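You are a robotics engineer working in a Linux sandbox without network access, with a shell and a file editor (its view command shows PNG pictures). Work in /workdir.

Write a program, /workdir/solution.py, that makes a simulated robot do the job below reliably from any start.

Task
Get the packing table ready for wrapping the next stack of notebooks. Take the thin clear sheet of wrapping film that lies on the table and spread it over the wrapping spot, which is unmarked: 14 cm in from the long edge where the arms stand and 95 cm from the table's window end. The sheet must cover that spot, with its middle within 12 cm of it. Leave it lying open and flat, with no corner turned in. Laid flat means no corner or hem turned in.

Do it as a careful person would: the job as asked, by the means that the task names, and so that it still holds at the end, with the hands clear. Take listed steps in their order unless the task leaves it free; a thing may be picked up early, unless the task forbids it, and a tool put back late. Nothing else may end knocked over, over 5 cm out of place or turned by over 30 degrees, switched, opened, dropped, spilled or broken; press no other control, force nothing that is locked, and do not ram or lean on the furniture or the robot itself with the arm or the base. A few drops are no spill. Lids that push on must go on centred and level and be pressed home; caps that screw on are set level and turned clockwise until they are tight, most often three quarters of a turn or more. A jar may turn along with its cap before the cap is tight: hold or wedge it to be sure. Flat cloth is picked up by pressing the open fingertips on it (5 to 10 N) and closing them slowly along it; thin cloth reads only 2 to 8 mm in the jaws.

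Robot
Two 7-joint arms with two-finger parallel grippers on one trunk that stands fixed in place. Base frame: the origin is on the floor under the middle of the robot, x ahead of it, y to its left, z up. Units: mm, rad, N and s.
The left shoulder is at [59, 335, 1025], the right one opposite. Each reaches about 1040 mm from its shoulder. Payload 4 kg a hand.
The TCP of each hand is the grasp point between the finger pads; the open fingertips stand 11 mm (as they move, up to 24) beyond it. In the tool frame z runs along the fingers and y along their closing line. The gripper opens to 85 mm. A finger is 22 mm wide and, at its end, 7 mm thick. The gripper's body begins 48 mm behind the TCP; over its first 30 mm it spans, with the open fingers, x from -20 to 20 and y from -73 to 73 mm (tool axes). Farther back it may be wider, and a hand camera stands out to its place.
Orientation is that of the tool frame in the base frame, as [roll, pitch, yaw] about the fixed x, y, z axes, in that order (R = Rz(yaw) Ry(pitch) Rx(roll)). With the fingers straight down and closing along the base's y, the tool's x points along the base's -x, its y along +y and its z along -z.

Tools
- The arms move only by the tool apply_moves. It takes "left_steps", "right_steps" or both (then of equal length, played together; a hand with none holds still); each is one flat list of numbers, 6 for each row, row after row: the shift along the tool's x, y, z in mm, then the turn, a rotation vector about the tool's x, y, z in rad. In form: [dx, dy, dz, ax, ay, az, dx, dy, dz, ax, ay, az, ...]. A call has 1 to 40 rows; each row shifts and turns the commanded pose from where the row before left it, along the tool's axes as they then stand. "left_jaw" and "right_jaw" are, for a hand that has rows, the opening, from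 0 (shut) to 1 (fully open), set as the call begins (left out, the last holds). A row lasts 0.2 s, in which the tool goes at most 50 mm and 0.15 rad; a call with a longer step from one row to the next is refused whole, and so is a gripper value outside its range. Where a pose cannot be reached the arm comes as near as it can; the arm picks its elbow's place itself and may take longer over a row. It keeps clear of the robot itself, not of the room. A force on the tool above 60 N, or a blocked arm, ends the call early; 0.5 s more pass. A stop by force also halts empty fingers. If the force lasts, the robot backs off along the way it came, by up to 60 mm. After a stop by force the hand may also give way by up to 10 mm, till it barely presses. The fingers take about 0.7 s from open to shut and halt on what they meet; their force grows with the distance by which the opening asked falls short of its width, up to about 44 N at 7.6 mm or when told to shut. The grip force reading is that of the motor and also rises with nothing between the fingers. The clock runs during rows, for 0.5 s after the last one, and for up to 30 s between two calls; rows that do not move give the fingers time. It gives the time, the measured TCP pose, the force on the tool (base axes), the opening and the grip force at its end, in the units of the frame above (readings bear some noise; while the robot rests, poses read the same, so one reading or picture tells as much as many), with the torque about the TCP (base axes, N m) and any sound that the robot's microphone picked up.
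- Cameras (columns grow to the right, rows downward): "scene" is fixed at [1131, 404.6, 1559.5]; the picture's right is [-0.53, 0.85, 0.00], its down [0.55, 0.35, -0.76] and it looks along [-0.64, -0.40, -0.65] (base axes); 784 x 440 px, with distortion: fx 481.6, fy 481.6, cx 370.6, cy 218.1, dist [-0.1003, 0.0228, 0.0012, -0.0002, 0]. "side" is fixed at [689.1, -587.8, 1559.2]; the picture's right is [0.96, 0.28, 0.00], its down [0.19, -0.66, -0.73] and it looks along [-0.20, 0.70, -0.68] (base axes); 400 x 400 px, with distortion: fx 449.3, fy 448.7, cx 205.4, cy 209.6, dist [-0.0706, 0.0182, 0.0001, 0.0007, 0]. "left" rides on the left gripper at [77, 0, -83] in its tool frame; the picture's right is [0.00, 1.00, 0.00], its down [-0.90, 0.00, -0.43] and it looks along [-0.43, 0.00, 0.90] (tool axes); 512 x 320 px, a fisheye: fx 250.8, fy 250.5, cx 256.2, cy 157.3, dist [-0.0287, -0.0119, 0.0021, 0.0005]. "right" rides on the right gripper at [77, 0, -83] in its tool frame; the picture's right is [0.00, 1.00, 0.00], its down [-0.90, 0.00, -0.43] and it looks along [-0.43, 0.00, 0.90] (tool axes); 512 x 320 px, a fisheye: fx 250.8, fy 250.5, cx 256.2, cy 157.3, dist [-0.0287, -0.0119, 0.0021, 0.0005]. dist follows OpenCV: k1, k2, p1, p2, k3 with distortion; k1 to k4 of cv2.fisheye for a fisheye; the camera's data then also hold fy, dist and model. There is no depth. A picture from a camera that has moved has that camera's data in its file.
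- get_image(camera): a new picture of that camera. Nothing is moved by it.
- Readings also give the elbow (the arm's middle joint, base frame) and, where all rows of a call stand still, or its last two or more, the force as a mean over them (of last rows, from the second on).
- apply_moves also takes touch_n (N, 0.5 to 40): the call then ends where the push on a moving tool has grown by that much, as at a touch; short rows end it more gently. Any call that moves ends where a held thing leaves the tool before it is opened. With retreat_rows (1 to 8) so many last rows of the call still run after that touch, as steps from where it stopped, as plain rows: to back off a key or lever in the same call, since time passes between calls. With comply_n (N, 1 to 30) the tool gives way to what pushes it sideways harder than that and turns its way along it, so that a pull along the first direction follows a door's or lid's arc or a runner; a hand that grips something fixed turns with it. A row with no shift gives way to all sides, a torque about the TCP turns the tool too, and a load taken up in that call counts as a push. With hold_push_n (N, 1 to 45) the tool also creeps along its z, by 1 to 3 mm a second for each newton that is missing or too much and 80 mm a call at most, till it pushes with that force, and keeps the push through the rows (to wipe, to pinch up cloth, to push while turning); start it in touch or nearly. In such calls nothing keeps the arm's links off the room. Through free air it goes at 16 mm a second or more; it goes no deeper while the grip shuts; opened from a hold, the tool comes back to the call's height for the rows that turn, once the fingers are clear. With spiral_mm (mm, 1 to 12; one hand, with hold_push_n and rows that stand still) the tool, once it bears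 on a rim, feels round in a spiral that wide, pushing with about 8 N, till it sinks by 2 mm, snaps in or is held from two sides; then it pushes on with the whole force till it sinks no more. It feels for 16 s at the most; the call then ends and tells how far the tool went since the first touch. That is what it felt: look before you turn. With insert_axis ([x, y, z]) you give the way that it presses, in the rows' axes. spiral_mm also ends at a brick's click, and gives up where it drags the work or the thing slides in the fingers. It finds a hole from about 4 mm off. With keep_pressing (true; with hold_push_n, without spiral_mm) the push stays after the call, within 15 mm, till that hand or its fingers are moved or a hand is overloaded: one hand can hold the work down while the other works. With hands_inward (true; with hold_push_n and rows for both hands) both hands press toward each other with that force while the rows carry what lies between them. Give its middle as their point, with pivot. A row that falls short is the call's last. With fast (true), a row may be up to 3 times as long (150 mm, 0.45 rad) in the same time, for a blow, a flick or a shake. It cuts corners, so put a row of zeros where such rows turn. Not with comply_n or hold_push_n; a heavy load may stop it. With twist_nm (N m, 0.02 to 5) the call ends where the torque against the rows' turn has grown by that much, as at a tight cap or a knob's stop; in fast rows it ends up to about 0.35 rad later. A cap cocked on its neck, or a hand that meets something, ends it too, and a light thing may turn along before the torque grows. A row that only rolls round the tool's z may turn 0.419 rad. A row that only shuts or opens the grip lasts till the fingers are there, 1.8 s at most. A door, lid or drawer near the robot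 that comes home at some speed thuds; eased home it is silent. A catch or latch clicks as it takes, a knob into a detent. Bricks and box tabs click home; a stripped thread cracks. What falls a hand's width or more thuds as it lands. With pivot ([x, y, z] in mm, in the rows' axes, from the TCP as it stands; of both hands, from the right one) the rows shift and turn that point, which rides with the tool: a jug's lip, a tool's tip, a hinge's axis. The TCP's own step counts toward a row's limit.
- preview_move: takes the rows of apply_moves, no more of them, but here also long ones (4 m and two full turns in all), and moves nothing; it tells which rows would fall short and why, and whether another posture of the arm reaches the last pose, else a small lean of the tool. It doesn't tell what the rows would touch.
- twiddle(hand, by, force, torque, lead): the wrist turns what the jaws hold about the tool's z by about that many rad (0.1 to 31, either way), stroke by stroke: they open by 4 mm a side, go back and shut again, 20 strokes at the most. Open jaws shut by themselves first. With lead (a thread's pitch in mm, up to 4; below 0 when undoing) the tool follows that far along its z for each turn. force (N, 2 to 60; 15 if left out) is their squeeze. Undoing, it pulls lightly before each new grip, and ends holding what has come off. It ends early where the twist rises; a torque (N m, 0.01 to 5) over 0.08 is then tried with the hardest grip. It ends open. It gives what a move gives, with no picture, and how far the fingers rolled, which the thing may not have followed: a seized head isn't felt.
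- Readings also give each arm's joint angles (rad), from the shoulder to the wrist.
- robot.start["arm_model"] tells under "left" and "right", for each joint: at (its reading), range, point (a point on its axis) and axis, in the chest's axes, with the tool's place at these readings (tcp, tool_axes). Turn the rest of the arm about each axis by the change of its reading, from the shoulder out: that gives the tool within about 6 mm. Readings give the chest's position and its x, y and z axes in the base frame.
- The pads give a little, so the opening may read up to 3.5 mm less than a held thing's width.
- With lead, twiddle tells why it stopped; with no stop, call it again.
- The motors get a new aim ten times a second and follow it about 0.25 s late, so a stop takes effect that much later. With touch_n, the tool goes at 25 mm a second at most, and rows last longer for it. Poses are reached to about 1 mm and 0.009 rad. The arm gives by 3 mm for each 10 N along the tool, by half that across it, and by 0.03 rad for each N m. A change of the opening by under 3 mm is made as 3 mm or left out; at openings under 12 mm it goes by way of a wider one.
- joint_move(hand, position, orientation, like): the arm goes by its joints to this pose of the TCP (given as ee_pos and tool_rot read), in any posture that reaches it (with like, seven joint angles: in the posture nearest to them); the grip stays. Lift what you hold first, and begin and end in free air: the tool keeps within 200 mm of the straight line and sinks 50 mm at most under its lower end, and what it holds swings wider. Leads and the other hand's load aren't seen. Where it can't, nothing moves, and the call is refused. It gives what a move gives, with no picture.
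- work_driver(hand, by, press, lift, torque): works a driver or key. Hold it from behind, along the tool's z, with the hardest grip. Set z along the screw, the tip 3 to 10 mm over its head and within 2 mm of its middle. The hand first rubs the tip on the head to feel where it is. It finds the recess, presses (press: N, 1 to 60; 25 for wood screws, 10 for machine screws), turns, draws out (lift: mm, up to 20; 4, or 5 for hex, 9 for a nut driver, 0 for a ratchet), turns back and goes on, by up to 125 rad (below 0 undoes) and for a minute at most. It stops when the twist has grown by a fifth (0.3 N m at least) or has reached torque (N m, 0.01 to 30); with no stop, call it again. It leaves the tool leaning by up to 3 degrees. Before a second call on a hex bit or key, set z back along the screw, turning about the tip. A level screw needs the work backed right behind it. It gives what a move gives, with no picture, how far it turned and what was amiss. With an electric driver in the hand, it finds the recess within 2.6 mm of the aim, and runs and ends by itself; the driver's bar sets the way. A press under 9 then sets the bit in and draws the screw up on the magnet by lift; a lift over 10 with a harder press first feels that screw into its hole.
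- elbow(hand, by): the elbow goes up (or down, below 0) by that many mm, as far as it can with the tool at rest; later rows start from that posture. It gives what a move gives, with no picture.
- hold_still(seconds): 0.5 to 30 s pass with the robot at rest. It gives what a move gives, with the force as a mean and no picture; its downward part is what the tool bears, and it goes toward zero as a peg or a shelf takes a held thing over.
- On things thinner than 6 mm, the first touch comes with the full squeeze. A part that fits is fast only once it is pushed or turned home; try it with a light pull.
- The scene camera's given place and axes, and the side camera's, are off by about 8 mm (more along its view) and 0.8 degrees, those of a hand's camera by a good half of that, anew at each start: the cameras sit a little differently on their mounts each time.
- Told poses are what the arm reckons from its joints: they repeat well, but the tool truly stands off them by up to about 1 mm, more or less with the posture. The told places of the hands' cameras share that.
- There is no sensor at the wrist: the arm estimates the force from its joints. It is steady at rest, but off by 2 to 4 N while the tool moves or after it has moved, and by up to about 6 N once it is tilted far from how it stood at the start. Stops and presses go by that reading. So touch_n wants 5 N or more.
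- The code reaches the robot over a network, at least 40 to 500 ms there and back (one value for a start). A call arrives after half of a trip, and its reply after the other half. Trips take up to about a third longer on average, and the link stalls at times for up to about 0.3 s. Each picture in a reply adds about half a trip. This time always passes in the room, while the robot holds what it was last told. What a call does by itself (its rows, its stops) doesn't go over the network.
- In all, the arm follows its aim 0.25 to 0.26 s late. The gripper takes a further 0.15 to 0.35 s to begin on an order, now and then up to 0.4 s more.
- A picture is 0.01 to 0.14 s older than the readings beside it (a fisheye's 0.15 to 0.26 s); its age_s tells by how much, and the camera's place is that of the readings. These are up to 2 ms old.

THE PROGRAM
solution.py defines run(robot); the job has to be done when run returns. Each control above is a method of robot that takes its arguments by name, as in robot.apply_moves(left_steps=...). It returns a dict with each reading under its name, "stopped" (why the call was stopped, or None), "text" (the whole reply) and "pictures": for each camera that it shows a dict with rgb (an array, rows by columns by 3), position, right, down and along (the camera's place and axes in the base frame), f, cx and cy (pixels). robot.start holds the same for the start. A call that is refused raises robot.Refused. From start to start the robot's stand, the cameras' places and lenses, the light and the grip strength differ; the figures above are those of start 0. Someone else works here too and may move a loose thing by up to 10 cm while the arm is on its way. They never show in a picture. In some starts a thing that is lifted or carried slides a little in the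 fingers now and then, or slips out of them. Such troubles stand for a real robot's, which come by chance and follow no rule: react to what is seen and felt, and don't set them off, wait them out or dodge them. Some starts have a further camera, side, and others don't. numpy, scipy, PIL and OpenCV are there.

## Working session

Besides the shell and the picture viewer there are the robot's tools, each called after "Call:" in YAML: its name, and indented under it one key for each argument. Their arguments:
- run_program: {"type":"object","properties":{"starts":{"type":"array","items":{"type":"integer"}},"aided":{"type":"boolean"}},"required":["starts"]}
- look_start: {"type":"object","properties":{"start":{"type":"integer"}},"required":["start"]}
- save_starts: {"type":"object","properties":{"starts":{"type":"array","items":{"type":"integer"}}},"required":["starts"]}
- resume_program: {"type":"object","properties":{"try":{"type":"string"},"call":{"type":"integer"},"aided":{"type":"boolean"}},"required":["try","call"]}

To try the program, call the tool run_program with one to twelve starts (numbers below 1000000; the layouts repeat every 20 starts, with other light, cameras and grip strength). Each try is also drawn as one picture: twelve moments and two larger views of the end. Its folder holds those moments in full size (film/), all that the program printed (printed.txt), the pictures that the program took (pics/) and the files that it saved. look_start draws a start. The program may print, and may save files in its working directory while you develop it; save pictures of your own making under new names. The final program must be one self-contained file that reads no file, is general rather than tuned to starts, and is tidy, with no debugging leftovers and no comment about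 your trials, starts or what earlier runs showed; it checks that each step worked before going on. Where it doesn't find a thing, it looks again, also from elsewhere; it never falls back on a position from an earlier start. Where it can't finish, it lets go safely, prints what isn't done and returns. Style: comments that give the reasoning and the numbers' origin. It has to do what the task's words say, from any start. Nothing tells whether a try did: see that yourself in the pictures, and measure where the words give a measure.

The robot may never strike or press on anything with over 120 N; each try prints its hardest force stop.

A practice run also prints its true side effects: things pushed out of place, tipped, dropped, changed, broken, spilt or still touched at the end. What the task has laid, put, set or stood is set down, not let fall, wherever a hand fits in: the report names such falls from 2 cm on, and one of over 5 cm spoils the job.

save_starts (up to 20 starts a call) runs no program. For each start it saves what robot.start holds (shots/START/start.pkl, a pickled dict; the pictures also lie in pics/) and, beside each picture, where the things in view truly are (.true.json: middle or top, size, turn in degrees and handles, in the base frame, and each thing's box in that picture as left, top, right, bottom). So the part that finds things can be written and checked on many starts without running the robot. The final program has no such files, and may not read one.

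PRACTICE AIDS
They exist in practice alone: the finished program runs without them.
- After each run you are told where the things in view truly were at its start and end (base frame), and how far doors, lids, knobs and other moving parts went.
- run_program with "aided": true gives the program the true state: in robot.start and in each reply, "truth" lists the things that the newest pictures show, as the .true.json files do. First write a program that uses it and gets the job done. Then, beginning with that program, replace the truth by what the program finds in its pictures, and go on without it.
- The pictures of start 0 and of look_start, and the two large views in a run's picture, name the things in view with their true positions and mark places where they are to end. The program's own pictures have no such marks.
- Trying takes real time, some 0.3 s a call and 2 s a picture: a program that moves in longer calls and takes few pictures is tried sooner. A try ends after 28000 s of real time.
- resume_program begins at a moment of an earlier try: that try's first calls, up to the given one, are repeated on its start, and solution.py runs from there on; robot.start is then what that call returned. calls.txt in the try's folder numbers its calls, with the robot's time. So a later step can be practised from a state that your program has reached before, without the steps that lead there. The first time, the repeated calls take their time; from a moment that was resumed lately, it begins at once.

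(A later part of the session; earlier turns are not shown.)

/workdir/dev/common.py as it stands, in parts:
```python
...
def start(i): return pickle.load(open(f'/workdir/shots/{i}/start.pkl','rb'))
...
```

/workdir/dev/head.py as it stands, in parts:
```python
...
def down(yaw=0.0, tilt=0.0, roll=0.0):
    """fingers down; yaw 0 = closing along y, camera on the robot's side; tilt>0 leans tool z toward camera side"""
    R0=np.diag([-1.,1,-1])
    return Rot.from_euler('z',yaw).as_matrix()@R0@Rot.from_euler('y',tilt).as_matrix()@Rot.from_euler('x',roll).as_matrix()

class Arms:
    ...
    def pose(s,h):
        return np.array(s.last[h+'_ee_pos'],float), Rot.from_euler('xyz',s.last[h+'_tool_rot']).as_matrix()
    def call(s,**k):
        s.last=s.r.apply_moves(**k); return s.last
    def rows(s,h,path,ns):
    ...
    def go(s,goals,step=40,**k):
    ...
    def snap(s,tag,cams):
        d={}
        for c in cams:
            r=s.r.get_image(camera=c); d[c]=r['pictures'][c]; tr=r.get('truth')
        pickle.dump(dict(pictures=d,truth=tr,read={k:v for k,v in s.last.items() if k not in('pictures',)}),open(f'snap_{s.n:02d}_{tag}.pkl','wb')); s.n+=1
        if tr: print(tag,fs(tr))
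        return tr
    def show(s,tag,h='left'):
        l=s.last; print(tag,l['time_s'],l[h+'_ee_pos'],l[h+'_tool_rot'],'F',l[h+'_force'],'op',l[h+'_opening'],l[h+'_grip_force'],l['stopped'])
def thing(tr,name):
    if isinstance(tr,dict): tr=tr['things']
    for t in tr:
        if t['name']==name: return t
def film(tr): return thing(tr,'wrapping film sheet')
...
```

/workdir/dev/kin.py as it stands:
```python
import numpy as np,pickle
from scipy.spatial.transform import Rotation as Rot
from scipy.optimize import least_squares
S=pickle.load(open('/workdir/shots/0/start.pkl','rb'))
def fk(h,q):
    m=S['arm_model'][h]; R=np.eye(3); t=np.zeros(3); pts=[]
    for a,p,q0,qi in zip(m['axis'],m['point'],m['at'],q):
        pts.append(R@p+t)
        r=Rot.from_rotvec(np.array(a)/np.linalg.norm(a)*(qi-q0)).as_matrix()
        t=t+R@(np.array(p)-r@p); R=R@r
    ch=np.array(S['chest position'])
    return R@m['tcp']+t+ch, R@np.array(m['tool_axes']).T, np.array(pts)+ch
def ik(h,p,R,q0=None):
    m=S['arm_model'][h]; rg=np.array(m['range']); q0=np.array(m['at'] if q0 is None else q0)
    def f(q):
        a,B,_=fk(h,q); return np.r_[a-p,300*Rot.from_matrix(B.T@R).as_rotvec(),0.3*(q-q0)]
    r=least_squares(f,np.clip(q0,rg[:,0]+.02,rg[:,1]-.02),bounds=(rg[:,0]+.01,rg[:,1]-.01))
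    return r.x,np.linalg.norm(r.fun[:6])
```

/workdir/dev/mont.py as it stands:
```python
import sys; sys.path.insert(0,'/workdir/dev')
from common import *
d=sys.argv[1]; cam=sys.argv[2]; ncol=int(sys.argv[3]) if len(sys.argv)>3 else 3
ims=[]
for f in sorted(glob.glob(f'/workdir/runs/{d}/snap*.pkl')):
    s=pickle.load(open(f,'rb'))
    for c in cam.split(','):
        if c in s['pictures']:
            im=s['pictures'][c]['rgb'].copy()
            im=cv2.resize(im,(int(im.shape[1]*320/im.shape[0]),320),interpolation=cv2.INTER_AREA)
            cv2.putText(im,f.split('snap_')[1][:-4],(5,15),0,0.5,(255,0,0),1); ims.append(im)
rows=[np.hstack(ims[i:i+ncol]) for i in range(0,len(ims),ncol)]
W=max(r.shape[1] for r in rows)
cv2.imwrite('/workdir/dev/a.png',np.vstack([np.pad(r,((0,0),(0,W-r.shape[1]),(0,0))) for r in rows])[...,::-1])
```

```bash
cd /workdir; python3 - <<'EOF'
import sys; sys.path.insert(0,'dev')
from common import *
from kin import *
from head import down
np.set_printoptions(precision=2,suppress=True,linewidth=150)
for i in range(20):
    s=start(i); print(i,np.array(s['left_joint angles']),np.array(s['right_joint angles']),s['left_ee_pos'],s['right_ee_pos'])
def lean(yaw,ang,az):
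    # lean tool z by ang toward azimuth az
    ax=np.array([np.sin(az),-np.cos(az),0]); return Rot.from_rotvec(ax*ang).as_matrix()@down(yaw)
for yaw in [0,np.pi/2,np.pi,-np.pi/2]:
    print('yaw',yaw)
    for p in [(700,230,925),(650,-150,925)]:
        for ang in [0,0.3,0.5]:
            az=np.arctan2(p[1]-330,p[0]-60)
            q,e=ik('left',np.array(p),lean(yaw,ang,az),[0.3,1,0,.8,0,1.3,np.pi+0.2-3.14+0]); print(p,ang,q,round(e,1))
EOF
```

```text
0 [-0.26  0.21 -0.77  1.33  0.14  1.66  2.65] [0.6  0.1  0.   1.37 0.   1.67 2.54] [411.8, 204.8, 1156.3] [354.2, -127.3, 1164.7]
1 [ 0.66 -0.1   0.21  1.36  0.02  1.87  2.7 ] [ 0.18  0.32 -0.45  1.22  0.14  1.63  2.54] [301.6, 224.5, 1226.6] [441.3, -128.3, 1136.0]
2 [ 0.57 -0.01  0.1   1.26  0.    1.89  2.67] [ 0.66  0.21 -0.02  1.15  0.01  1.78  2.46] [323.5, 192.2, 1234.8] [367.1, -83.0, 1193.1]
3 [ 0.16 -0.01 -0.    1.48  0.    1.66  2.98] [ 0.78  0.31  0.01  1.28 -0.    1.55  2.37] [366.7, 276.9, 1165.3] [375.9, -19.4, 1110.1]
4 [-0.1   0.18 -0.54  1.48  0.09  1.5   2.7 ] [-0.07  0.28 -0.67  1.39  0.17  1.53  2.55] [412.3, 203.7, 1110.3] [430.0, -163.9, 1110.1]
5 [ 1.95 -0.42  1.21  1.5   0.4   1.78  2.46] [ 0.06  0.31 -0.58  1.33  0.17  1.55  2.52] [363.6, 280.8, 1169.6] [437.7, -140.3, 1110.0]
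6 [ 1.95 -0.36  1.26  1.4   0.35  1.84  2.53] [ 0.14  0.35 -0.55  1.28  0.18  1.56  2.48] [365.7, 278.7, 1196.4] [443.8, -119.7, 1109.9]
7 [ 2.19 -0.66  1.1   1.59  0.6   1.83  2.13] [ 0.64  0.18 -0.04  1.34  0.01  1.62  2.47] [370.4, 272.7, 1136.3] [365.9, -88.0, 1144.9]
8 [-2.18 -0.27 -1.67  1.49 -0.27  1.62 -2.64] [ 0.7   0.26 -0.02  1.18  0.01  1.71  2.41] [396.8, 371.3, 1133.5] [372.2, -54.0, 1165.1]
9 [ 0.42 -0.01 -0.07  1.42 -0.    1.73  2.65] [ 0.55  0.06 -0.01  1.38  0.    1.7   2.58] [329.1, 182.2, 1186.6] [345.7, -149.2, 1175.0]
10 [-0.27  0.18 -0.74  1.33  0.12  1.68  2.69] [ 0.28  0.36 -0.41  1.23  0.14  1.57  2.48] [407.4, 213.0, 1163.7] [449.1, -98.1, 1110.3]
11 [ 0.5   0.02 -0.03  1.35  0.    1.77  2.62] [ 0.43  0.41 -0.26  1.16  0.1   1.59  2.47] [335.1, 170.1, 1197.7] [454.9, -66.6, 1110.2]
12 [ 0.06  0.12 -0.28  1.45  0.03  1.57  2.8 ] [ 0.65  0.18 -0.01  1.2   0.    1.76  2.48] [403.2, 221.5, 1133.9] [364.1, -94.8, 1189.5]
13 [ 0.35  0.08 -0.24  1.4   0.02  1.67  2.55] [-0.45  0.27 -1.04  1.47  0.24  1.53  2.55] [347.5, 144.0, 1165.6] [412.2, -204.5, 1110.2]
14 [-0.88  0.48 -1.75  1.45  0.48  1.76  2.34] [ 0.6   0.16 -0.06  1.27  0.01  1.71  2.49] [381.6, 257.5, 1152.5] [362.7, -101.4, 1173.5]
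15 [ 0.46 -0.06  0.02  1.37  0.    1.83  2.7 ] [0.67 0.21 0.   1.12 0.   1.81 2.47] [311.6, 211.1, 1217.4] [366.3, -85.6, 1203.1]
16 [ 0.64 -0.01  0.14  1.37  0.    1.77  2.64] [ 0.1   0.3  -0.53  1.26  0.15  1.61  2.54] [328.7, 182.7, 1199.8] [437.0, -140.6, 1132.7]
17 [-0.85  0.37 -1.62  1.28  0.39  1.85  2.48] [ 0.63  0.15 -0.02  1.38  0.    1.61  2.5 ] [381.5, 257.2, 1200.7] [361.6, -103.4, 1143.4]
18 [-0.12  0.17 -0.56  1.42  0.09  1.57  2.72] [ 0.13  0.28 -0.45  1.36  0.12  1.53  2.58] [410.2, 208.2, 1132.1] [434.6, -148.9, 1110.2]
19 [-0.75  0.27 -1.35  1.38  0.27  1.69  2.58] [ 0.75  0.28  0.02  1.18 -0.01  1.68  2.4 ] [393.1, 238.5, 1162.5] [374.4, -40.9, 1156.3]
yaw 0
(700, 230, 925) 0 [-0.    0.97 -0.48  0.77  0.39  1.47  2.81] 0.0
(700, 230, 925) 0.3 [-0.19  0.8  -0.69  1.28  0.63  0.96  2.58] 0.0
(700, 230, 925) 0.5 [-0.26  0.72 -0.71  1.54  0.85  0.64  2.34] 0.0
(650, -150, 925) 0 [ 0.73  1.29  2.22  0.04 -2.21  1.79  2.45] 37.9
(650, -150, 925) 0.3 [ 0.57  1.04 -0.4   0.64  0.38  1.2   2.33] 0.0
(650, -150, 925) 0.5 [ 0.44  0.92 -0.57  1.05  0.64  0.81  2.1 ] 0.0
yaw 1.5707963267948966
(700, 230, 925) 0 [ 0.08  0.94 -0.21  0.78  0.17  1.44  1.34] 0.0
(700, 230, 925) 0.3 [-0.01  0.72 -0.31  1.29  0.28  0.87  1.23] 0.0
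(700, 230, 925) 0.5 [-0.06  0.63 -0.34  1.55  0.42  0.52  1.08] 0.0
(650, -150, 925) 0 [ 0.73  1.29  2.22  0.04 -2.2   1.79  0.88] 37.9
(650, -150, 925) 0.3 [ 0.64  1.02 -0.16  0.65  0.15  1.19  0.83] 0.0
(650, -150, 925) 0.5 [ 0.57  0.87 -0.24  1.06  0.27  0.74  0.73] 0.0
yaw 3.141592653589793
(700, 230, 925) 0 [ 0.19  0.92  0.09  0.78 -0.08  1.43 -0.12] 0.0
(700, 230, 925) 0.3 [ 0.22  0.69  0.13  1.3  -0.11  0.86 -0.08] 0.0
(700, 230, 925) 0.5 [ 0.23  0.6   0.12  1.56 -0.16  0.49 -0.03] 0.0
(650, -150, 925) 0 [ 0.73  1.29  2.22  0.04 -2.2   1.79 -0.69] 37.8
(650, -150, 925) 0.3 [ 0.71  1.01  0.1   0.65 -0.09  1.18 -0.65] 0.0
(650, -150, 925) 0.5 [ 0.75  0.85  0.16  1.07 -0.18  0.73 -0.58] 0.0
yaw -1.5707963267948966
(700, 230, 925) 0 [ 0.28  0.94  0.39  0.79 -0.31  1.46 -1.58] 0.0
(700, 230, 925) 0.3 [ 0.44  0.73  0.54  1.31 -0.48  0.92 -1.4 ] 0.0
(700, 230, 925) 0.5 [ 0.5   0.64  0.56  1.57 -0.67  0.57 -1.2 ] 0.0
(650, -150, 925) 0 [ 0.73  1.29  2.21  0.04 -2.2   1.79 -2.26] 37.8
(650, -150, 925) 0.3 [ 0.78  1.01  0.35  0.66 -0.33  1.2  -2.13] 0.0
(650, -150, 925) 0.5 [ 0.9   0.88  0.5   1.08 -0.56  0.79 -1.93] 0.0
```

```bash
cd /workdir; cat >> dev/head.py <<'EOF'
def rpy(R): return [float(x) for x in Rot.from_matrix(R).as_euler('xyz')]
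def jm(A,h,p,R,like):
    A.last=A.r.joint_move(hand=h,position=[float(x) for x in p],orientation=rpy(R),like=like); return A.last
def rel(tr):
    f=film(tr); s=thing(tr,'wrapping spot')
    return f
def warn(A):
    for l in A.last['text'].split('\n'):
        if 'reach' in l or 'sound' in l or 'slip' in l or 'left the' in l: print('   !',l)
EOF
cat dev/head.py > solution.py; cat >> solution.py <<'EOF'
def run(robot):
    A=Arms(robot)
    f=film(robot.start['truth']); c=np.array(f['centre']); oc=np.array(f['own_corners'])
    sp=thing(robot.start['truth'],'wrapping spot'); s=np.array(sp['top']); ty=np.radians(sp['yaw']+90)
    lead=(oc[1]+oc[2])/2; u=(c-lead)/np.linalg.norm(c-lead)
    g=lead+u*60
    R=down(np.pi+ty,0.45)
    jm(A,'right',(350,-380,1150),down(0),[0,0,0,1.4,0,1.7,2.9]); A.show('park','right'); print(A.last['right_joint angles'])
    jm(A,'left',(g[0]-30,g[1]+100,1100),R,[0.2,0.6,0,1.3,0,0.9,0]); A.show('jm'); print(A.last['left_joint angles'])
    A.snap('view',['left','scene'])
    J=30/85
    A.go({'left':((g[0],g[1],940),R)},left_jaw=J); A.show('above')
    A.go({'left':((g[0],g[1],900),R)},step=3,touch_n=6); A.show('touch')
    ax=[float(x) for x in R.T@[0,0,-1]]
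    A.call(left_steps=[0]*6*3,hold_push_n=7,insert_axis=ax); A.show('press')
    for j in (0.2,0.0):
        A.call(left_steps=[0]*6*3,hold_push_n=7,left_jaw=j,insert_axis=ax); A.show('close')
    A.snap('closed',['left','scene'])
    p,_=A.pose('left')
    A.go({'left':(p+[0,0,20],R)},step=5); A.show('lift')
    d=s-c
    A.go({'left':(p+d+[0,0,20],R)},step=12); A.show('drag'); warn(A);print(A.last['left_joint angles'])
    A.snap('dragged',['left','scene'])
    A.go({'left':(p+d+[0,0,-10],R)},step=3,touch_n=5); A.show('down')
    for j in (0.2,J):
        A.call(left_steps=[0]*6*3,hold_push_n=6,left_jaw=j,insert_axis=ax); A.show('open')
    A.snap('opened',['left','scene'])
    A.go({'left':(p+d+[0,0,40],R)},step=8); A.show('up')
    A.go({'left':(p+d+[-30,100,180],R)},step=30); A.show('up')
    A.snap('up',['left','scene'])
EOF
```

```text
(no output)
```

Call:
run_program:
  starts: [3]
  aided: true

```text
start 3: the program ran to its end; ended at 49 s after 24 calls; force stops 0; side effects: none; picture: runs/005_start3/film.png
truly, at the start (base frame, mm): wrapping film sheet middle [679.0, 448.0, 900.0], its own corners [[540.0, 605.0, 900.0], [563.0, 272.0, 900.0], [819.0, 291.0, 900.0], [795.0, 624.0, 900.0]], 100% lying open; wrapping spot top [698.0, 53.0, 900.0], turned -84.0 degrees
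truly, at the end (base frame, mm): wrapping film sheet middle [700.0, 47.0, 902.0], its own corners [[558.0, 201.0, 900.0], [591.0, -129.0, 900.0], [836.0, -110.0, 906.0], [813.0, 223.0, 900.0]], 100% lying open; wrapping spot top [698.0, 53.0, 900.0], turned -84.0 degrees; notebook cover middle [923.0, 68.0, 963.0], turned to -0.0 degrees (shut 0.0, open 185.0); spiral notebook middle [923.0, 67.0, 959.0], turned -85.0 degrees; notebook cover middle [923.0, 76.0, 955.0], turned to -0.0 degrees (shut 0.0, open 185.0); spiral notebook middle [923.0, 77.0, 951.0], turned -86.0 degrees; notebook cover middle [924.0, 70.0, 947.0], turned to -0.0 degrees (shut 0.0, open 185.0); spiral notebook middle [924.0, 69.0, 943.0], turned -87.0 degrees; notebook cover middle [923.0, -18.0, 947.0], turned to -0.0 degrees (shut 0.0, open 185.0); spiral notebook middle [923.0, -16.0, 943.0], turned -89.0 degrees; spiral notebook middle [925.0, 75.0, 935.0], turned -86.0 degrees; notebook cover middle [924.0, -22.0, 939.0], turned to -0.0 degrees (shut 0.0, open 185.0); spiral notebook middle [926.0, 71.0, 927.0], turned -86.0 degrees; spiral notebook middle [924.0, -23.0, 935.0], turned -87.0 degrees; notebook cover middle [925.0, 76.0, 923.0], turned to -0.0 degrees (shut 0.0, open 185.0); spiral notebook middle [923.0, -19.0, 927.0], turned -87.0 degrees
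truly, parts that move: notebook cover turns from 0 (shut) to 185 (open) degrees: -0 at the start, -0 to -0 on the way, -0 at the end; notebook cover turns from 0 (shut) to 185 (open) degrees: -0 at the start, -0 to -0 on the way, -0 at the end; notebook cover turns from 0 (shut) to 185 (open) degrees: -0 at the start, -0 to -0 on the way, -0 at the end; notebook cover turns from 0 (shut) to 185 (open) degrees: -0 at the start, -0 to -0 on the way, -0 at the end; notebook cover turns from 0 (shut) to 185 (open) degrees: -0 at the start, -0 to -0 on the way, -0 at the end; notebook cover turns from 0 (shut) to 185 (open) degrees: -0 at the start, -0 to -0 on the way, -0 at the end; notebook cover turns from 0 (shut) to 185 (open) degrees: -0 at the start, -0 to -0 on the way, -0 at the end; notebook cover turns from 0 (shut) to 185 (open) degrees: -0 at the start, -0 to -0 on the way, -0 at the end
park 3.6 [349.8, -380.2, 1150.0] [3.138, 0.0, -3.138] F [-0.9, -1.1, -0.1] op 85.2 0.0 None
[1.199, -0.216, 1.117, 1.597, 0.192, 1.637, 3.067]
jm 12.4 [657.1, 441.1, 1100.1] [-3.138, -0.45, 0.103] F [0.1, 0.2, 0.5] op 85.2 0.0 None
[-0.045, 0.393, 0.255, 1.299, -0.188, 1.021, 0.218]
view ([679.0, 448.0, 900.0], [[540.0, 605.0, 900.0], [563.0, 272.0, 900.0], [819.0, 291.0, 900.0], [795.0, 624.0, 900.0]], 900.0, 1.0)
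above 15.5 [686.3, 341.7, 941.2] [3.142, -0.454, 0.103] F [0.3, 0.6, 0.8] op 30.4 0.1 None
touch 17.7 [686.9, 341.8, 927.0] [-3.142, -0.448, 0.101] F [-1.3, -0.3, 1.8] op 30.4 0.1 stopped in row 8 (left hand): the force on the tool changed by as much as was asked; the commanded pose now lies on the row's line, as far along as the tool got
press 19.0 [686.8, 341.9, 926.8] [3.138, -0.455, 0.103] F [0.3, 0.6, 5.5] op 30.4 0.4 None
close 20.9 [687.7, 341.2, 927.3] [3.131, -0.45, 0.115] F [-0.6, -0.7, 6.9] op 16.0 0.4 None
close 27.0 [688.0, 340.1, 927.3] [3.138, -0.452, 0.105] F [-0.4, -1.1, 6.9] op 1.6 7.8 None
closed ([682.0, 436.0, 902.0], [[542.0, 590.0, 900.0], [580.0, 261.0, 900.0], [806.0, 277.0, 912.0], [798.0, 609.0, 900.0]], 919.0, 0.97)
lift 29.9 [686.9, 340.6, 941.7] [3.138, -0.443, 0.112] F [-0.1, 1.3, 0.1] op 1.6 8.2 None
drag 37.5 [705.7, -53.5, 945.7] [-3.138, -0.454, 0.101] F [0.7, 0.2, 1.7] op 1.6 8.1 None
[0.806, 0.944, 0.417, 0.815, -0.045, 1.072, -0.7]
dragged ([698.0, 39.0, 905.0], [[555.0, 189.0, 900.0], [603.0, -139.0, 900.0], [827.0, -109.0, 901.0], [809.0, 214.0, 900.0]], 933.0, 0.95)
down 40.7 [707.4, -55.1, 927.6] [-3.14, -0.454, 0.101] F [0.4, 0.5, 1.7] op 1.6 8.2 stopped in row 10 (left hand): the force on the tool changed by as much as was asked; the commanded pose now lies on the row's line, as far along as the tool got
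open 42.5 [707.4, -55.2, 927.6] [3.14, -0.449, 0.103] F [0.1, 1.9, 4.3] op 16.8 0.0 None
open 44.1 [707.5, -55.1, 926.9] [3.136, -0.454, 0.105] F [1.8, 0.8, 5.7] op 29.6 0.1 None
opened ([700.0, 47.0, 903.0], [[558.0, 200.0, 900.0], [589.0, -120.0, 912.0], [836.0, -110.0, 910.0], [813.0, 223.0, 900.0]], 934.0, 0.99)
up 46.6 [706.5, -54.3, 963.0] [-3.133, -0.442, 0.1] F [-0.4, -0.4, 0.8] op 29.6 0.1 None
up 48.5 [676.7, 45.4, 1107.3] [3.137, -0.449, 0.107] F [0.7, -0.4, 0.3] op 29.6 0.1 None
up ([700.0, 47.0, 902.0], [[558.0, 201.0, 900.0], [591.0, -129.0, 900.0], [836.0, -110.0, 906.0], [813.0, 223.0, 900.0]], 922.0, 1.0)
```

```bash
cd /workdir; python3 dev/mont.py 005_start3 left,scene 4
```

```text
(no output)
```

View /workdir/dev/a.png

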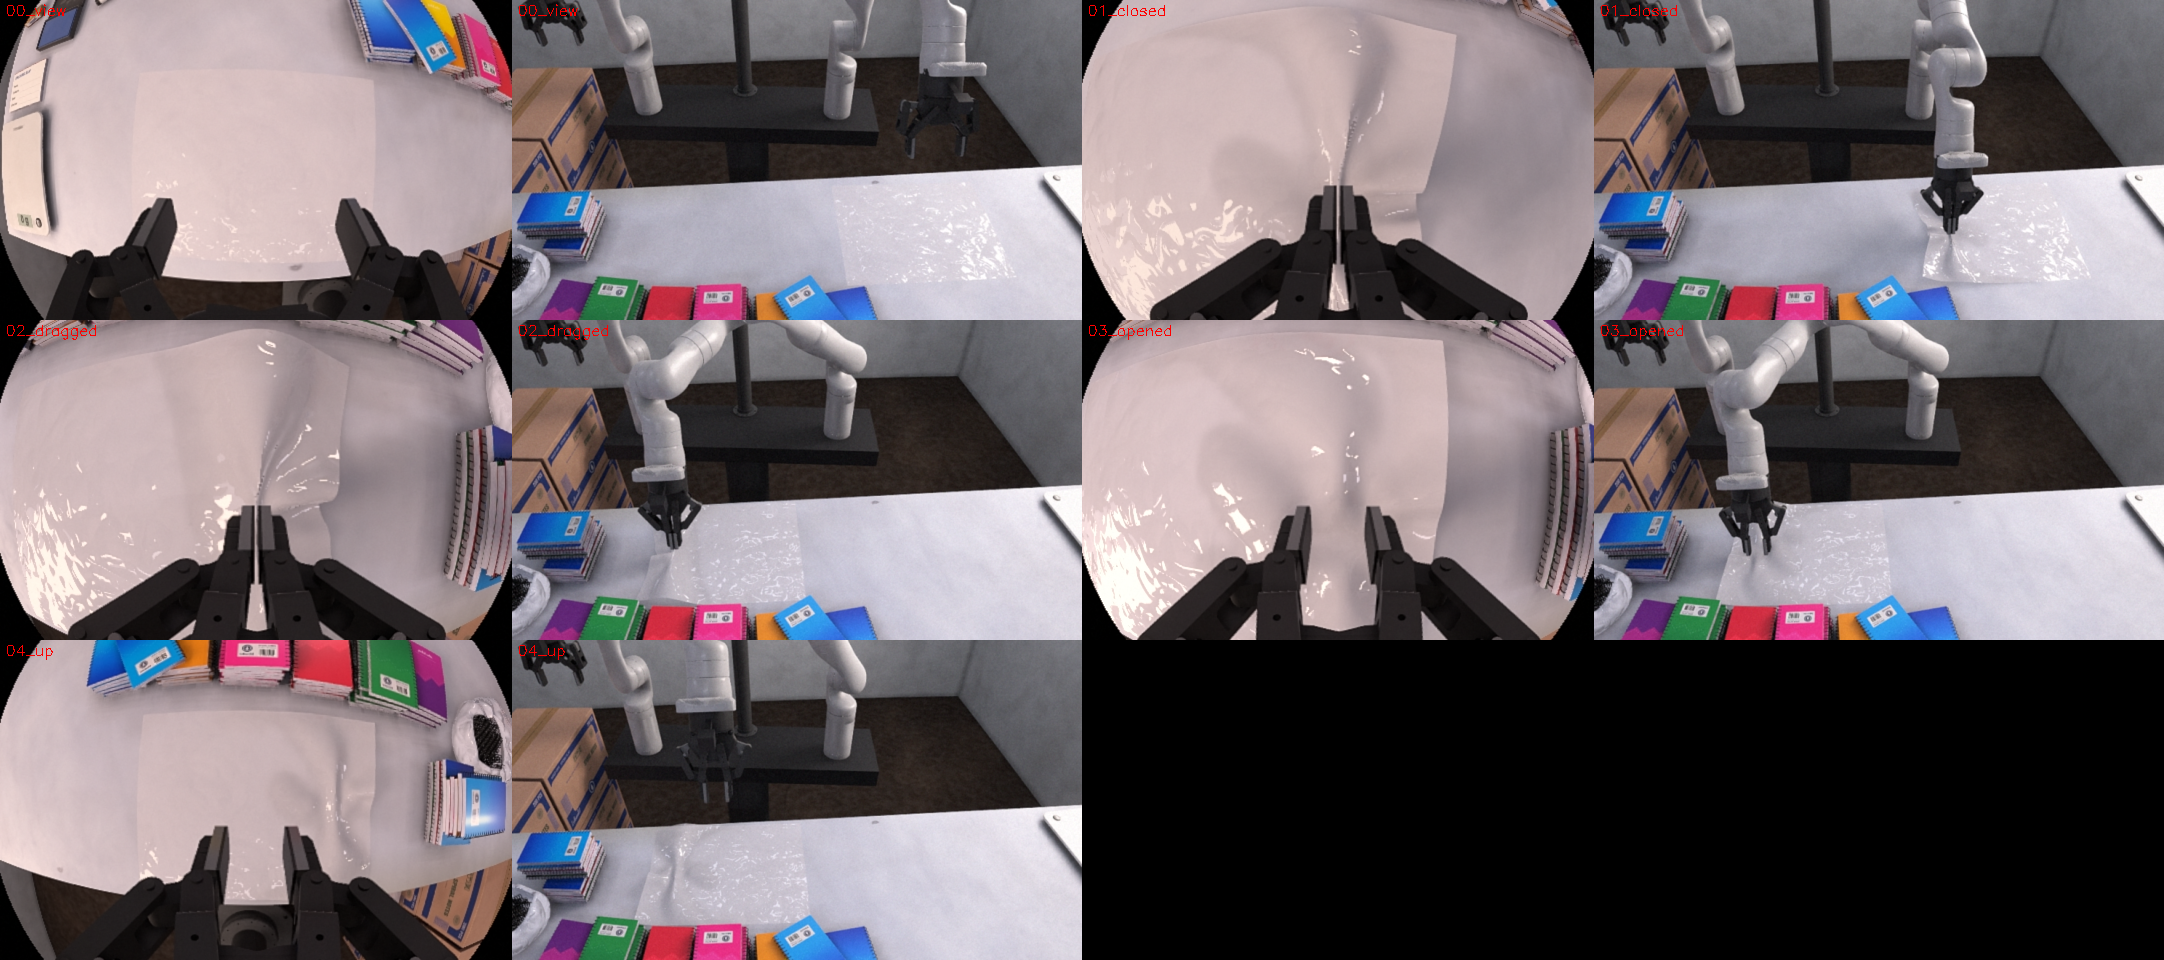

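```bash
cd /workdir; cat runs/005_start3/calls.txt | tr '\n' ';'; cat dev/head.py > solution.py; cat >> solution.py <<'EOF'
def run(robot):
    A=Arms(robot)
    p,R=A.pose('left'); 
    ax=[float(x) for x in R.T@[0,0,-1]]
    def look(tag,J):
        A.go({'left':(p+[0,0,40],R)},step=8)
        A.go({'left':(p+[-30,100,180],R)},step=30)
        A.snap(tag,['left','scene'])
    for j in (0.3,0.6):
        A.call(left_steps=[0]*6*3,hold_push_n=6,left_jaw=j,insert_axis=ax); A.show('open')
        A.snap('opened',['left'])
    look('wide',0)
    A.last=robot.hold_still(seconds=10); A.snap('wait',['left'])
    # press with nearly shut fingers on the ridge, then open
    A.go({'left':(p+[0,0,40],R)},left_jaw=0.15)
    A.go({'left':(p+[0,0,-10],R)},step=3,touch_n=5); A.show('down')
    A.snap('on',['left'])
    look('pressed',0)
    A.go({'left':(p+[0,0,40],R)},left_jaw=0.15)
    A.go({'left':(p+[0,0,-10],R)},step=3,touch_n=5); A.show('down')
    A.call(left_steps=[0]*6*3,hold_push_n=6,left_jaw=1.0,insert_axis=ax); A.show('open')
    A.snap('spread',['left'])
    look('spread',0)
EOF
```

```text
1 3.6 s joint_move;2 12.4 s joint_move;3 12.6 s get_image;4 12.9 s get_image;5 15.5 s apply_moves;6 17.7 s apply_moves;7 19.0 s apply_moves;8 20.9 s apply_moves;9 27.0 s apply_moves;10 27.2 s get_image;11 27.5 s get_image;12 29.9 s apply_moves;13 37.5 s apply_moves;14 37.7 s get_image;15 38.0 s get_image;16 40.7 s apply_moves;17 42.5 s apply_moves;18 44.1 s apply_moves;19 44.3 s get_image;20 44.6 s get_image;21 46.6 s apply_moves;22 48.5 s apply_moves;23 48.7 s get_image;24 49.0 s get_image;
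```

Call:
resume_program:
  try: "runs/005_start3"
  call: 16
  aided: true

```text
start 3: the program ran to its end; ended at 83 s after 25 calls; force stops 0; side effects: none; picture: runs/006_start3/film.png
truly, at the start (base frame, mm): wrapping film sheet middle [679.0, 448.0, 900.0], its own corners [[540.0, 605.0, 900.0], [563.0, 272.0, 900.0], [819.0, 291.0, 900.0], [795.0, 624.0, 900.0]], 100% lying open; wrapping spot top [698.0, 53.0, 900.0], turned -84.0 degrees
truly, at the end (base frame, mm): wrapping film sheet middle [695.0, 23.0, 902.0], its own corners [[553.0, 176.0, 900.0], [591.0, -153.0, 900.0], [829.0, -134.0, 903.0], [808.0, 199.0, 900.0]], 99% lying open; wrapping spot top [698.0, 53.0, 900.0], turned -84.0 degrees; notebook cover middle [923.0, 68.0, 963.0], turned to -0.0 degrees (shut 0.0, open 185.0); spiral notebook middle [923.0, 67.0, 959.0], turned -85.0 degrees; notebook cover middle [923.0, 76.0, 955.0], turned to -0.0 degrees (shut 0.0, open 185.0); spiral notebook middle [923.0, 77.0, 951.0], turned -86.0 degrees; notebook cover middle [924.0, 70.0, 947.0], turned to -0.0 degrees (shut 0.0, open 185.0); spiral notebook middle [924.0, 69.0, 943.0], turned -87.0 degrees; notebook cover middle [923.0, -18.0, 947.0], turned to -0.0 degrees (shut 0.0, open 185.0); spiral notebook middle [923.0, -16.0, 943.0], turned -89.0 degrees; spiral notebook middle [925.0, 75.0, 935.0], turned -86.0 degrees; notebook cover middle [924.0, -22.0, 939.0], turned to -0.0 degrees (shut 0.0, open 185.0); spiral notebook middle [924.0, -23.0, 935.0], turned -87.0 degrees; spiral notebook middle [926.0, 71.0, 927.0], turned -86.0 degrees; notebook cover middle [925.0, 76.0, 923.0], turned to -0.0 degrees (shut 0.0, open 185.0); spiral notebook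 middle [923.0, -19.0, 927.0], turned -87.0 degrees
truly, parts that move: notebook cover turns from 0 (shut) to 185 (open) degrees: -0 at the start, -0 to -0 on the way, -0 at the end; notebook cover turns from 0 (shut) to 185 (open) degrees: -0 at the start, -0 to -0 on the way, -0 at the end; notebook cover turns from 0 (shut) to 185 (open) degrees: -0 at the start, -0 to -0 on the way, -0 at the end; notebook cover turns from 0 (shut) to 185 (open) degrees: -0 at the start, -0 to -0 on the way, -0 at the end; notebook cover turns from 0 (shut) to 185 (open) degrees: -0 at the start, -0 to -0 on the way, -0 at the end; notebook cover turns from 0 (shut) to 185 (open) degrees: -0 at the start, -0 to -0 on the way, -0 at the end; notebook cover turns from 0 (shut) to 185 (open) degrees: -0 at the start, -0 to -0 on the way, -0 at the end; notebook cover turns from 0 (shut) to 185 (open) degrees: -0 at the start, -0 to -0 on the way, -0 at the end
open 42.5 [707.5, -55.2, 927.2] [3.138, -0.45, 0.103] F [0.0, 1.6, 5.5] op 25.6 0.2 None
opened ([699.0, 42.0, 902.0], [[554.0, 193.0, 900.0], [595.0, -137.0, 900.0], [836.0, -112.0, 909.0], [809.0, 220.0, 900.0]], 921.0, 0.99)
open 44.4 [706.8, -55.3, 924.0] [3.141, -0.454, 0.101] F [-0.4, 0.5, 5.7] op 50.8 0.9 None
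opened ([698.0, 48.0, 902.0], [[556.0, 201.0, 900.0], [595.0, -128.0, 900.0], [835.0, -108.0, 906.0], [811.0, 224.0, 900.0]], 917.0, 1.0)
wide ([698.0, 48.0, 902.0], [[556.0, 202.0, 900.0], [593.0, -128.0, 900.0], [834.0, -109.0, 903.0], [811.0, 224.0, 900.0]], 917.0, 1.0)
wait ([698.0, 48.0, 902.0], [[556.0, 202.0, 900.0], [593.0, -128.0, 900.0], [834.0, -109.0, 903.0], [811.0, 224.0, 900.0]], 917.0, 1.0)
down 65.8 [707.7, -55.3, 927.9] [-3.141, -0.456, 0.101] F [1.4, -0.8, 1.6] op 12.8 0.0 stopped in row 17 (left hand): the force on the tool changed by as much as was asked; the commanded pose now lies on the row's line, as far along as the tool got
on ([699.0, 47.0, 903.0], [[556.0, 201.0, 900.0], [595.0, -129.0, 900.0], [834.0, -105.0, 925.0], [811.0, 224.0, 900.0]], 925.0, 0.99)
pressed ([698.0, 47.0, 902.0], [[556.0, 201.0, 900.0], [591.0, -129.0, 900.0], [835.0, -109.0, 904.0], [811.0, 224.0, 900.0]], 919.0, 1.0)
down 75.8 [708.4, -56.3, 927.7] [-3.142, -0.452, 0.101] F [0.4, 1.2, 0.1] op 12.8 0.1 stopped in row 15 (left hand): the force on the tool changed by as much as was asked; the commanded pose now lies on the row's line, as far along as the tool got
open 78.2 [708.0, -55.8, 915.2] [-3.135, -0.457, 0.098] F [0.4, 0.2, 0.3] op 85.2 0.0 None
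spread ([695.0, 23.0, 903.0], [[553.0, 176.0, 900.0], [597.0, -153.0, 907.0], [830.0, -134.0, 907.0], [808.0, 199.0, 900.0]], 922.0, 0.99)
spread ([695.0, 23.0, 902.0], [[553.0, 176.0, 900.0], [591.0, -153.0, 900.0], [829.0, -134.0, 903.0], [808.0, 199.0, 900.0]], 926.0, 0.99)
```

```bash
cd /workdir; python3 dev/mont.py 006_start3 left 4
```

```text
(no output)
```

View /workdir/dev/a.png

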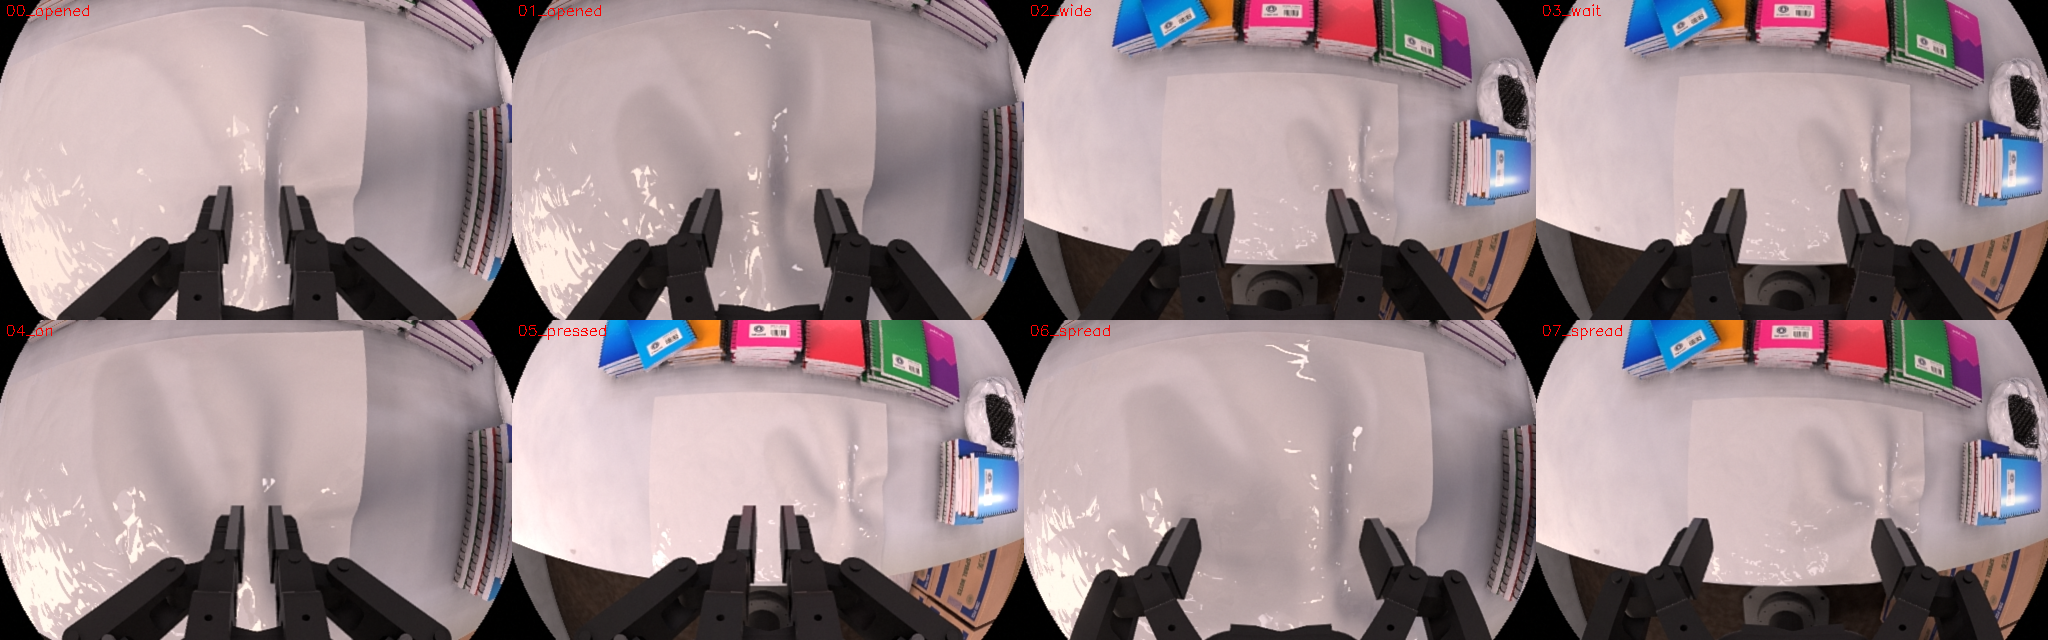

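```bash
cd /workdir; cat >> dev/head.py <<'EOF'
def st(A,tag):
    r=A.r.get_image(camera='left'); f=film(r['truth'])
    pickle.dump(dict(pictures=r['pictures'],truth=r['truth']),open(f'snap_{A.n:02d}_{tag}.pkl','wb')); A.n+=1
    l=A.last
    print(tag,'t',l['time_s'],'op',l['left_opening'],l['left_grip_force'],'Fz',l['left_force'][2],'z',l['left_ee_pos'][2],'|',f and (f['centre'],'top',f['top_z'],'cz',[c[2] for c in f['own_corners']],f['lies_open']))
    return f
def trial(A,tag,a,b,R,J0,Js,lift,d,F=6,rel=True):
    f=film(A.r.get_image(camera='scene')['truth']); oc=np.array(f['own_corners']); 
    u=(oc[0]-oc[1]);u/=np.linalg.norm(u); n=oc[2]-oc[1]; n/=np.linalg.norm(n)
    g=oc[1]+u*a+n*b; ax=[float(x) for x in R.T@[0,0,-1]]
    A.go({'left':((g[0],g[1],945),R)},left_jaw=J0/85)
    A.go({'left':((g[0],g[1],900),R)},step=3,touch_n=5)
    A.call(left_steps=[0]*6*3,hold_push_n=F,insert_axis=ax)
    for j in Js: A.call(left_steps=[0]*6*3,hold_push_n=F,left_jaw=j/85,insert_axis=ax)
    p,_=A.pose('left'); d=np.array(d,float)
    if lift:
        st(A,tag+'_closed')
        A.go({'left':(p+[0,0,lift],R)},step=5)
        A.go({'left':(p+d+[0,0,lift],R)},step=12); st(A,tag+'_carried')
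        if rel:
            A.go({'left':(p+d+[0,0,-10],R)},step=3,touch_n=5)
            A.call(left_steps=[0]*6*3,hold_push_n=5,left_jaw=J0/85,insert_axis=ax)
        else:
            A.go({'left':(p+d+[0,0,4],R)},step=4)
            A.call(left_steps=[0]*6*4,left_jaw=(J0+15)/85)
    else:
        A.call(left_steps=A.rows('left',[(p+d,None)],[12]),hold_push_n=F,insert_axis=ax); st(A,tag+'_slid')
    A.go({'left':(p+d+[0,0,40],R)},step=8)
    A.go({'left':((f['centre'][0]-30,f['centre'][1]+d[1],1100),R)},step=30); st(A,tag+'_END')
EOF
cat dev/head.py > solution.py; cat >> solution.py <<'EOF'
def run(robot):
    A=Arms(robot)
    p,R=A.pose('left')
    trial(A,'slide',60,128,R,40,[],0,[5,-80,0])
    trial(A,'loop',60,128,R,50,[30,16],20,[5,-60,0])
    trial(A,'loop8',60,128,R,40,[20,9],20,[5,-60,0])
    trial(A,'p14',60,128,R,14,[0],20,[5,-60,0])
    trial(A,'p20',60,128,R,20,[0],20,[5,-60,0])
EOF
```

```text
(no output)
```

Call:
resume_program:
  try: "runs/005_start3"
  call: 2
  aided: true

```text
start 3: the program ran to its end; ended at 120 s after 67 calls; force stops 0; side effects: none; picture: runs/007_start3/film.png
truly, at the start (base frame, mm): wrapping film sheet middle [679.0, 448.0, 900.0], its own corners [[540.0, 605.0, 900.0], [563.0, 272.0, 900.0], [819.0, 291.0, 900.0], [795.0, 624.0, 900.0]], 100% lying open; wrapping spot top [698.0, 53.0, 900.0], turned -84.0 degrees
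truly, at the end (base frame, mm): wrapping film sheet middle [710.0, 308.0, 903.0], its own corners [[600.0, 484.0, 900.0], [586.0, 152.0, 910.0], [790.0, 131.0, 900.0], [855.0, 456.0, 900.0]], 95% lying open; wrapping spot top [698.0, 53.0, 900.0], turned -84.0 degrees; notebook cover middle [915.0, 289.0, 947.0], turned to -0.0 degrees (shut 0.0, open 185.0); notebook cover middle [904.0, 222.0, 955.0], turned to -0.0 degrees (shut 0.0, open 185.0); spiral notebook middle [915.0, 291.0, 943.0], turned -77.0 degrees; notebook cover middle [914.0, 285.0, 939.0], turned to -0.0 degrees (shut 0.0, open 185.0); spiral notebook middle [905.0, 221.0, 951.0], turned -55.0 degrees; spiral notebook middle [914.0, 283.0, 935.0], turned -77.0 degrees; spiral notebook middle [913.0, 288.0, 927.0], turned -78.0 degrees; notebook cover middle [912.0, 283.0, 923.0], turned to -0.0 degrees (shut 0.0, open 185.0); spiral notebook middle [912.0, 281.0, 919.0], turned -80.0 degrees; notebook cover middle [912.0, 272.0, 915.0], turned to -0.0 degrees (shut 0.0, open 185.0); spiral notebook middle [911.0, 274.0, 911.0], turned -80.0 degrees; spiral notebook middle [912.0, 277.0, 903.0], turned -77.0 degrees; notebook cover middle [924.0, 172.0, 947.0], turned to -0.0 degrees (shut 0.0, open 185.0); spiral notebook middle [924.0, 174.0, 943.0], turned -82.0 degrees
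truly, parts that move: notebook cover turns from 0 (shut) to 185 (open) degrees: -0 at the start, -0 to -0 on the way, -0 at the end; notebook cover turns from 0 (shut) to 185 (open) degrees: -0 at the start, -0 to -0 on the way, -0 at the end; notebook cover turns from 0 (shut) to 185 (open) degrees: -0 at the start, -0 to -0 on the way, -0 at the end; notebook cover turns from 0 (shut) to 185 (open) degrees: -0 at the start, -0 to -0 on the way, -0 at the end; notebook cover turns from 0 (shut) to 185 (open) degrees: -0 at the start, -0 to -0 on the way, -0 at the end; notebook cover turns from 0 (shut) to 185 (open) degrees: -0 at the start, -0 to -0 on the way, -0 at the end; notebook cover turns from 0 (shut) to 185 (open) degrees: -0 at the start, -0 to -0 on the way, -0 at the end; notebook cover turns from 0 (shut) to 185 (open) degrees: -0 at the start, -0 to -0 on the way, -0 at the end
slide_slid t 21.4 op 40.8 1.0 Fz 3.9 z 925.5 | ([686.0, 368.0, 900.0], 'top', 900.0, 'cz', [900.0, 900.0, 900.0, 900.0], 1.0)
slide_END t 25.7 op 40.4 0.0 Fz 0.9 z 1099.8 | ([685.0, 368.0, 900.0], 'top', 900.0, 'cz', [900.0, 900.0, 900.0, 900.0], 1.0)
loop_closed t 40.1 op 13.6 0.2 Fz 5.4 z 927.4 | ([699.0, 354.0, 903.0], 'top', 920.0, 'cz', [900.0, 910.0, 900.0, 900.0], 0.95)
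loop_carried t 43.7 op 16.4 0.0 Fz 0.4 z 947.7 | ([698.0, 358.0, 902.0], 'top', 915.0, 'cz', [900.0, 908.0, 900.0, 900.0], 1.0)
loop_END t 52.4 op 50.4 0.1 Fz 0.5 z 1100.4 | ([697.0, 374.0, 902.0], 'top', 917.0, 'cz', [900.0, 906.0, 900.0, 900.0], 1.0)
loop8_closed t 62.7 op 8.4 0.0 Fz 6.3 z 927.4 | ([711.0, 359.0, 903.0], 'top', 922.0, 'cz', [900.0, 906.0, 900.0, 900.0], 0.94)
loop8_carried t 66.3 op 8.4 0.1 Fz 0.3 z 947.7 | ([711.0, 364.0, 902.0], 'top', 918.0, 'cz', [900.0, 903.0, 900.0, 900.0], 0.97)
loop8_END t 75.2 op 40.4 0.1 Fz -0.4 z 1099.7 | ([711.0, 381.0, 902.0], 'top', 918.0, 'cz', [900.0, 903.0, 900.0, 900.0], 0.97)
p14_closed t 83.3 op 0.0 36.0 Fz 5.9 z 927.0 | ([720.0, 375.0, 903.0], 'top', 919.0, 'cz', [900.0, 906.0, 900.0, 900.0], 0.95)
p14_carried t 87.0 op 0.0 36.8 Fz 1.2 z 946.7 | ([719.0, 375.0, 902.0], 'top', 918.0, 'cz', [900.0, 905.0, 900.0, 900.0], 0.97)
p14_END t 95.4 op 14.0 0.1 Fz 2.2 z 1100.6 | ([719.0, 375.0, 902.0], 'top', 918.0, 'cz', [900.0, 905.0, 900.0, 900.0], 0.97)
p20_closed t 107.5 op 1.2 4.6 Fz 6.3 z 927.3 | ([726.0, 365.0, 904.0], 'top', 923.0, 'cz', [900.0, 907.0, 900.0, 900.0], 0.92)
p20_carried t 111.2 op 1.2 4.3 Fz 0.4 z 947.5 | ([714.0, 306.0, 905.0], 'top', 928.0, 'cz', [900.0, 901.0, 900.0, 900.0], 0.93)
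p20_END t 119.3 op 20.0 0.0 Fz 1.0 z 1099.0 | ([710.0, 308.0, 903.0], 'top', 920.0, 'cz', [900.0, 910.0, 900.0, 900.0], 0.95)
```

```bash
cd /workdir; cat dev/head.py > solution.py; cat >> solution.py <<'EOF'
def run(robot):
    A=Arms(robot)
    p,R=A.pose('left')
    trial(A,'across',8,128,R,26,[0],20,[5,-60,0],rel=False)
    trial(A,'hem',230,10,R,22,[0],20,[5,-60,0],rel=False)
EOF
```

```text
(no output)
```

Call:
resume_program:
  try: "runs/005_start3"
  call: 2
  aided: true

```text
start 3: the program ran to its end; ended at 52 s after 28 calls; force stops 0; side effects: none; picture: runs/008_start3/film.png
truly, at the start (base frame, mm): wrapping film sheet middle [679.0, 448.0, 900.0], its own corners [[540.0, 605.0, 900.0], [563.0, 272.0, 900.0], [819.0, 291.0, 900.0], [795.0, 624.0, 900.0]], 100% lying open; wrapping spot top [698.0, 53.0, 900.0], turned -84.0 degrees
truly, at the end (base frame, mm): wrapping film sheet middle [687.0, 338.0, 902.0], its own corners [[519.0, 459.0, 901.0], [608.0, 146.0, 913.0], [850.0, 209.0, 900.0], [765.0, 532.0, 900.0]], 100% lying open; wrapping spot top [698.0, 53.0, 900.0], turned -84.0 degrees; notebook cover middle [904.0, 222.0, 955.0], turned to -0.0 degrees (shut 0.0, open 185.0); notebook cover middle [915.0, 289.0, 947.0], turned to -0.0 degrees (shut 0.0, open 185.0); spiral notebook middle [915.0, 291.0, 943.0], turned -77.0 degrees; spiral notebook middle [905.0, 221.0, 951.0], turned -55.0 degrees; notebook cover middle [914.0, 285.0, 939.0], turned to -0.0 degrees (shut 0.0, open 185.0); spiral notebook middle [914.0, 283.0, 935.0], turned -77.0 degrees; spiral notebook middle [913.0, 288.0, 927.0], turned -78.0 degrees; notebook cover middle [912.0, 283.0, 923.0], turned to -0.0 degrees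 (shut 0.0, open 185.0); spiral notebook middle [912.0, 281.0, 919.0], turned -80.0 degrees; notebook cover middle [912.0, 272.0, 915.0], turned to -0.0 degrees (shut 0.0, open 185.0); spiral notebook middle [911.0, 274.0, 911.0], turned -80.0 degrees; spiral notebook middle [912.0, 277.0, 903.0], turned -77.0 degrees; notebook cover middle [924.0, 172.0, 947.0], turned to -0.0 degrees (shut 0.0, open 185.0); spiral notebook middle [924.0, 174.0, 943.0], turned -82.0 degrees
truly, parts that move: notebook cover turns from 0 (shut) to 185 (open) degrees: -0 at the start, -0 to -0 on the way, -0 at the end; notebook cover turns from 0 (shut) to 185 (open) degrees: -0 at the start, -0 to -0 on the way, -0 at the end; notebook cover turns from 0 (shut) to 185 (open) degrees: -0 at the start, -0 to -0 on the way, -0 at the end; notebook cover turns from 0 (shut) to 185 (open) degrees: -0 at the start, -0 to -0 on the way, -0 at the end; notebook cover turns from 0 (shut) to 185 (open) degrees: -0 at the start, -0 to -0 on the way, -0 at the end; notebook cover turns from 0 (shut) to 185 (open) degrees: -0 at the start, -0 to -0 on the way, -0 at the end; notebook cover turns from 0 (shut) to 185 (open) degrees: -0 at the start, -0 to -0 on the way, -0 at the end; notebook cover turns from 0 (shut) to 185 (open) degrees: -0 at the start, -0 to -0 on the way, -0 at the end
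across_closed t 20.3 op 1.2 44.9 Fz 6.0 z 927.2 | ([676.0, 435.0, 902.0], 'top', 952.0, 'cz', [900.0, 952.0, 900.0, 900.0], 0.98)
across_carried t 24.0 op 1.2 45.3 Fz 0.0 z 947.6 | ([680.0, 371.0, 904.0], 'top', 967.0, 'cz', [900.0, 967.0, 900.0, 900.0], 0.98)
across_END t 32.4 op 41.2 0.0 Fz 0.3 z 1099.8 | ([679.0, 375.0, 901.0], 'top', 916.0, 'cz', [900.0, 916.0, 900.0, 900.0], 1.0)
hem_closed t 40.7 op 1.6 44.2 Fz 6.1 z 926.9 | ([675.0, 382.0, 903.0], 'top', 918.0, 'cz', [903.0, 914.0, 900.0, 918.0], 0.97)
hem_carried t 44.4 op 1.6 45.0 Fz 0.8 z 946.3 | ([684.0, 340.0, 905.0], 'top', 932.0, 'cz', [900.0, 911.0, 900.0, 906.0], 0.96)
hem_END t 51.9 op 37.6 0.0 Fz 1.2 z 1100.1 | ([687.0, 338.0, 902.0], 'top', 913.0, 'cz', [901.0, 913.0, 900.0, 900.0], 1.0)
```

```bash
cd /workdir; python3 dev/mont.py 008_start3 left 3
```

```text
(no output)
```

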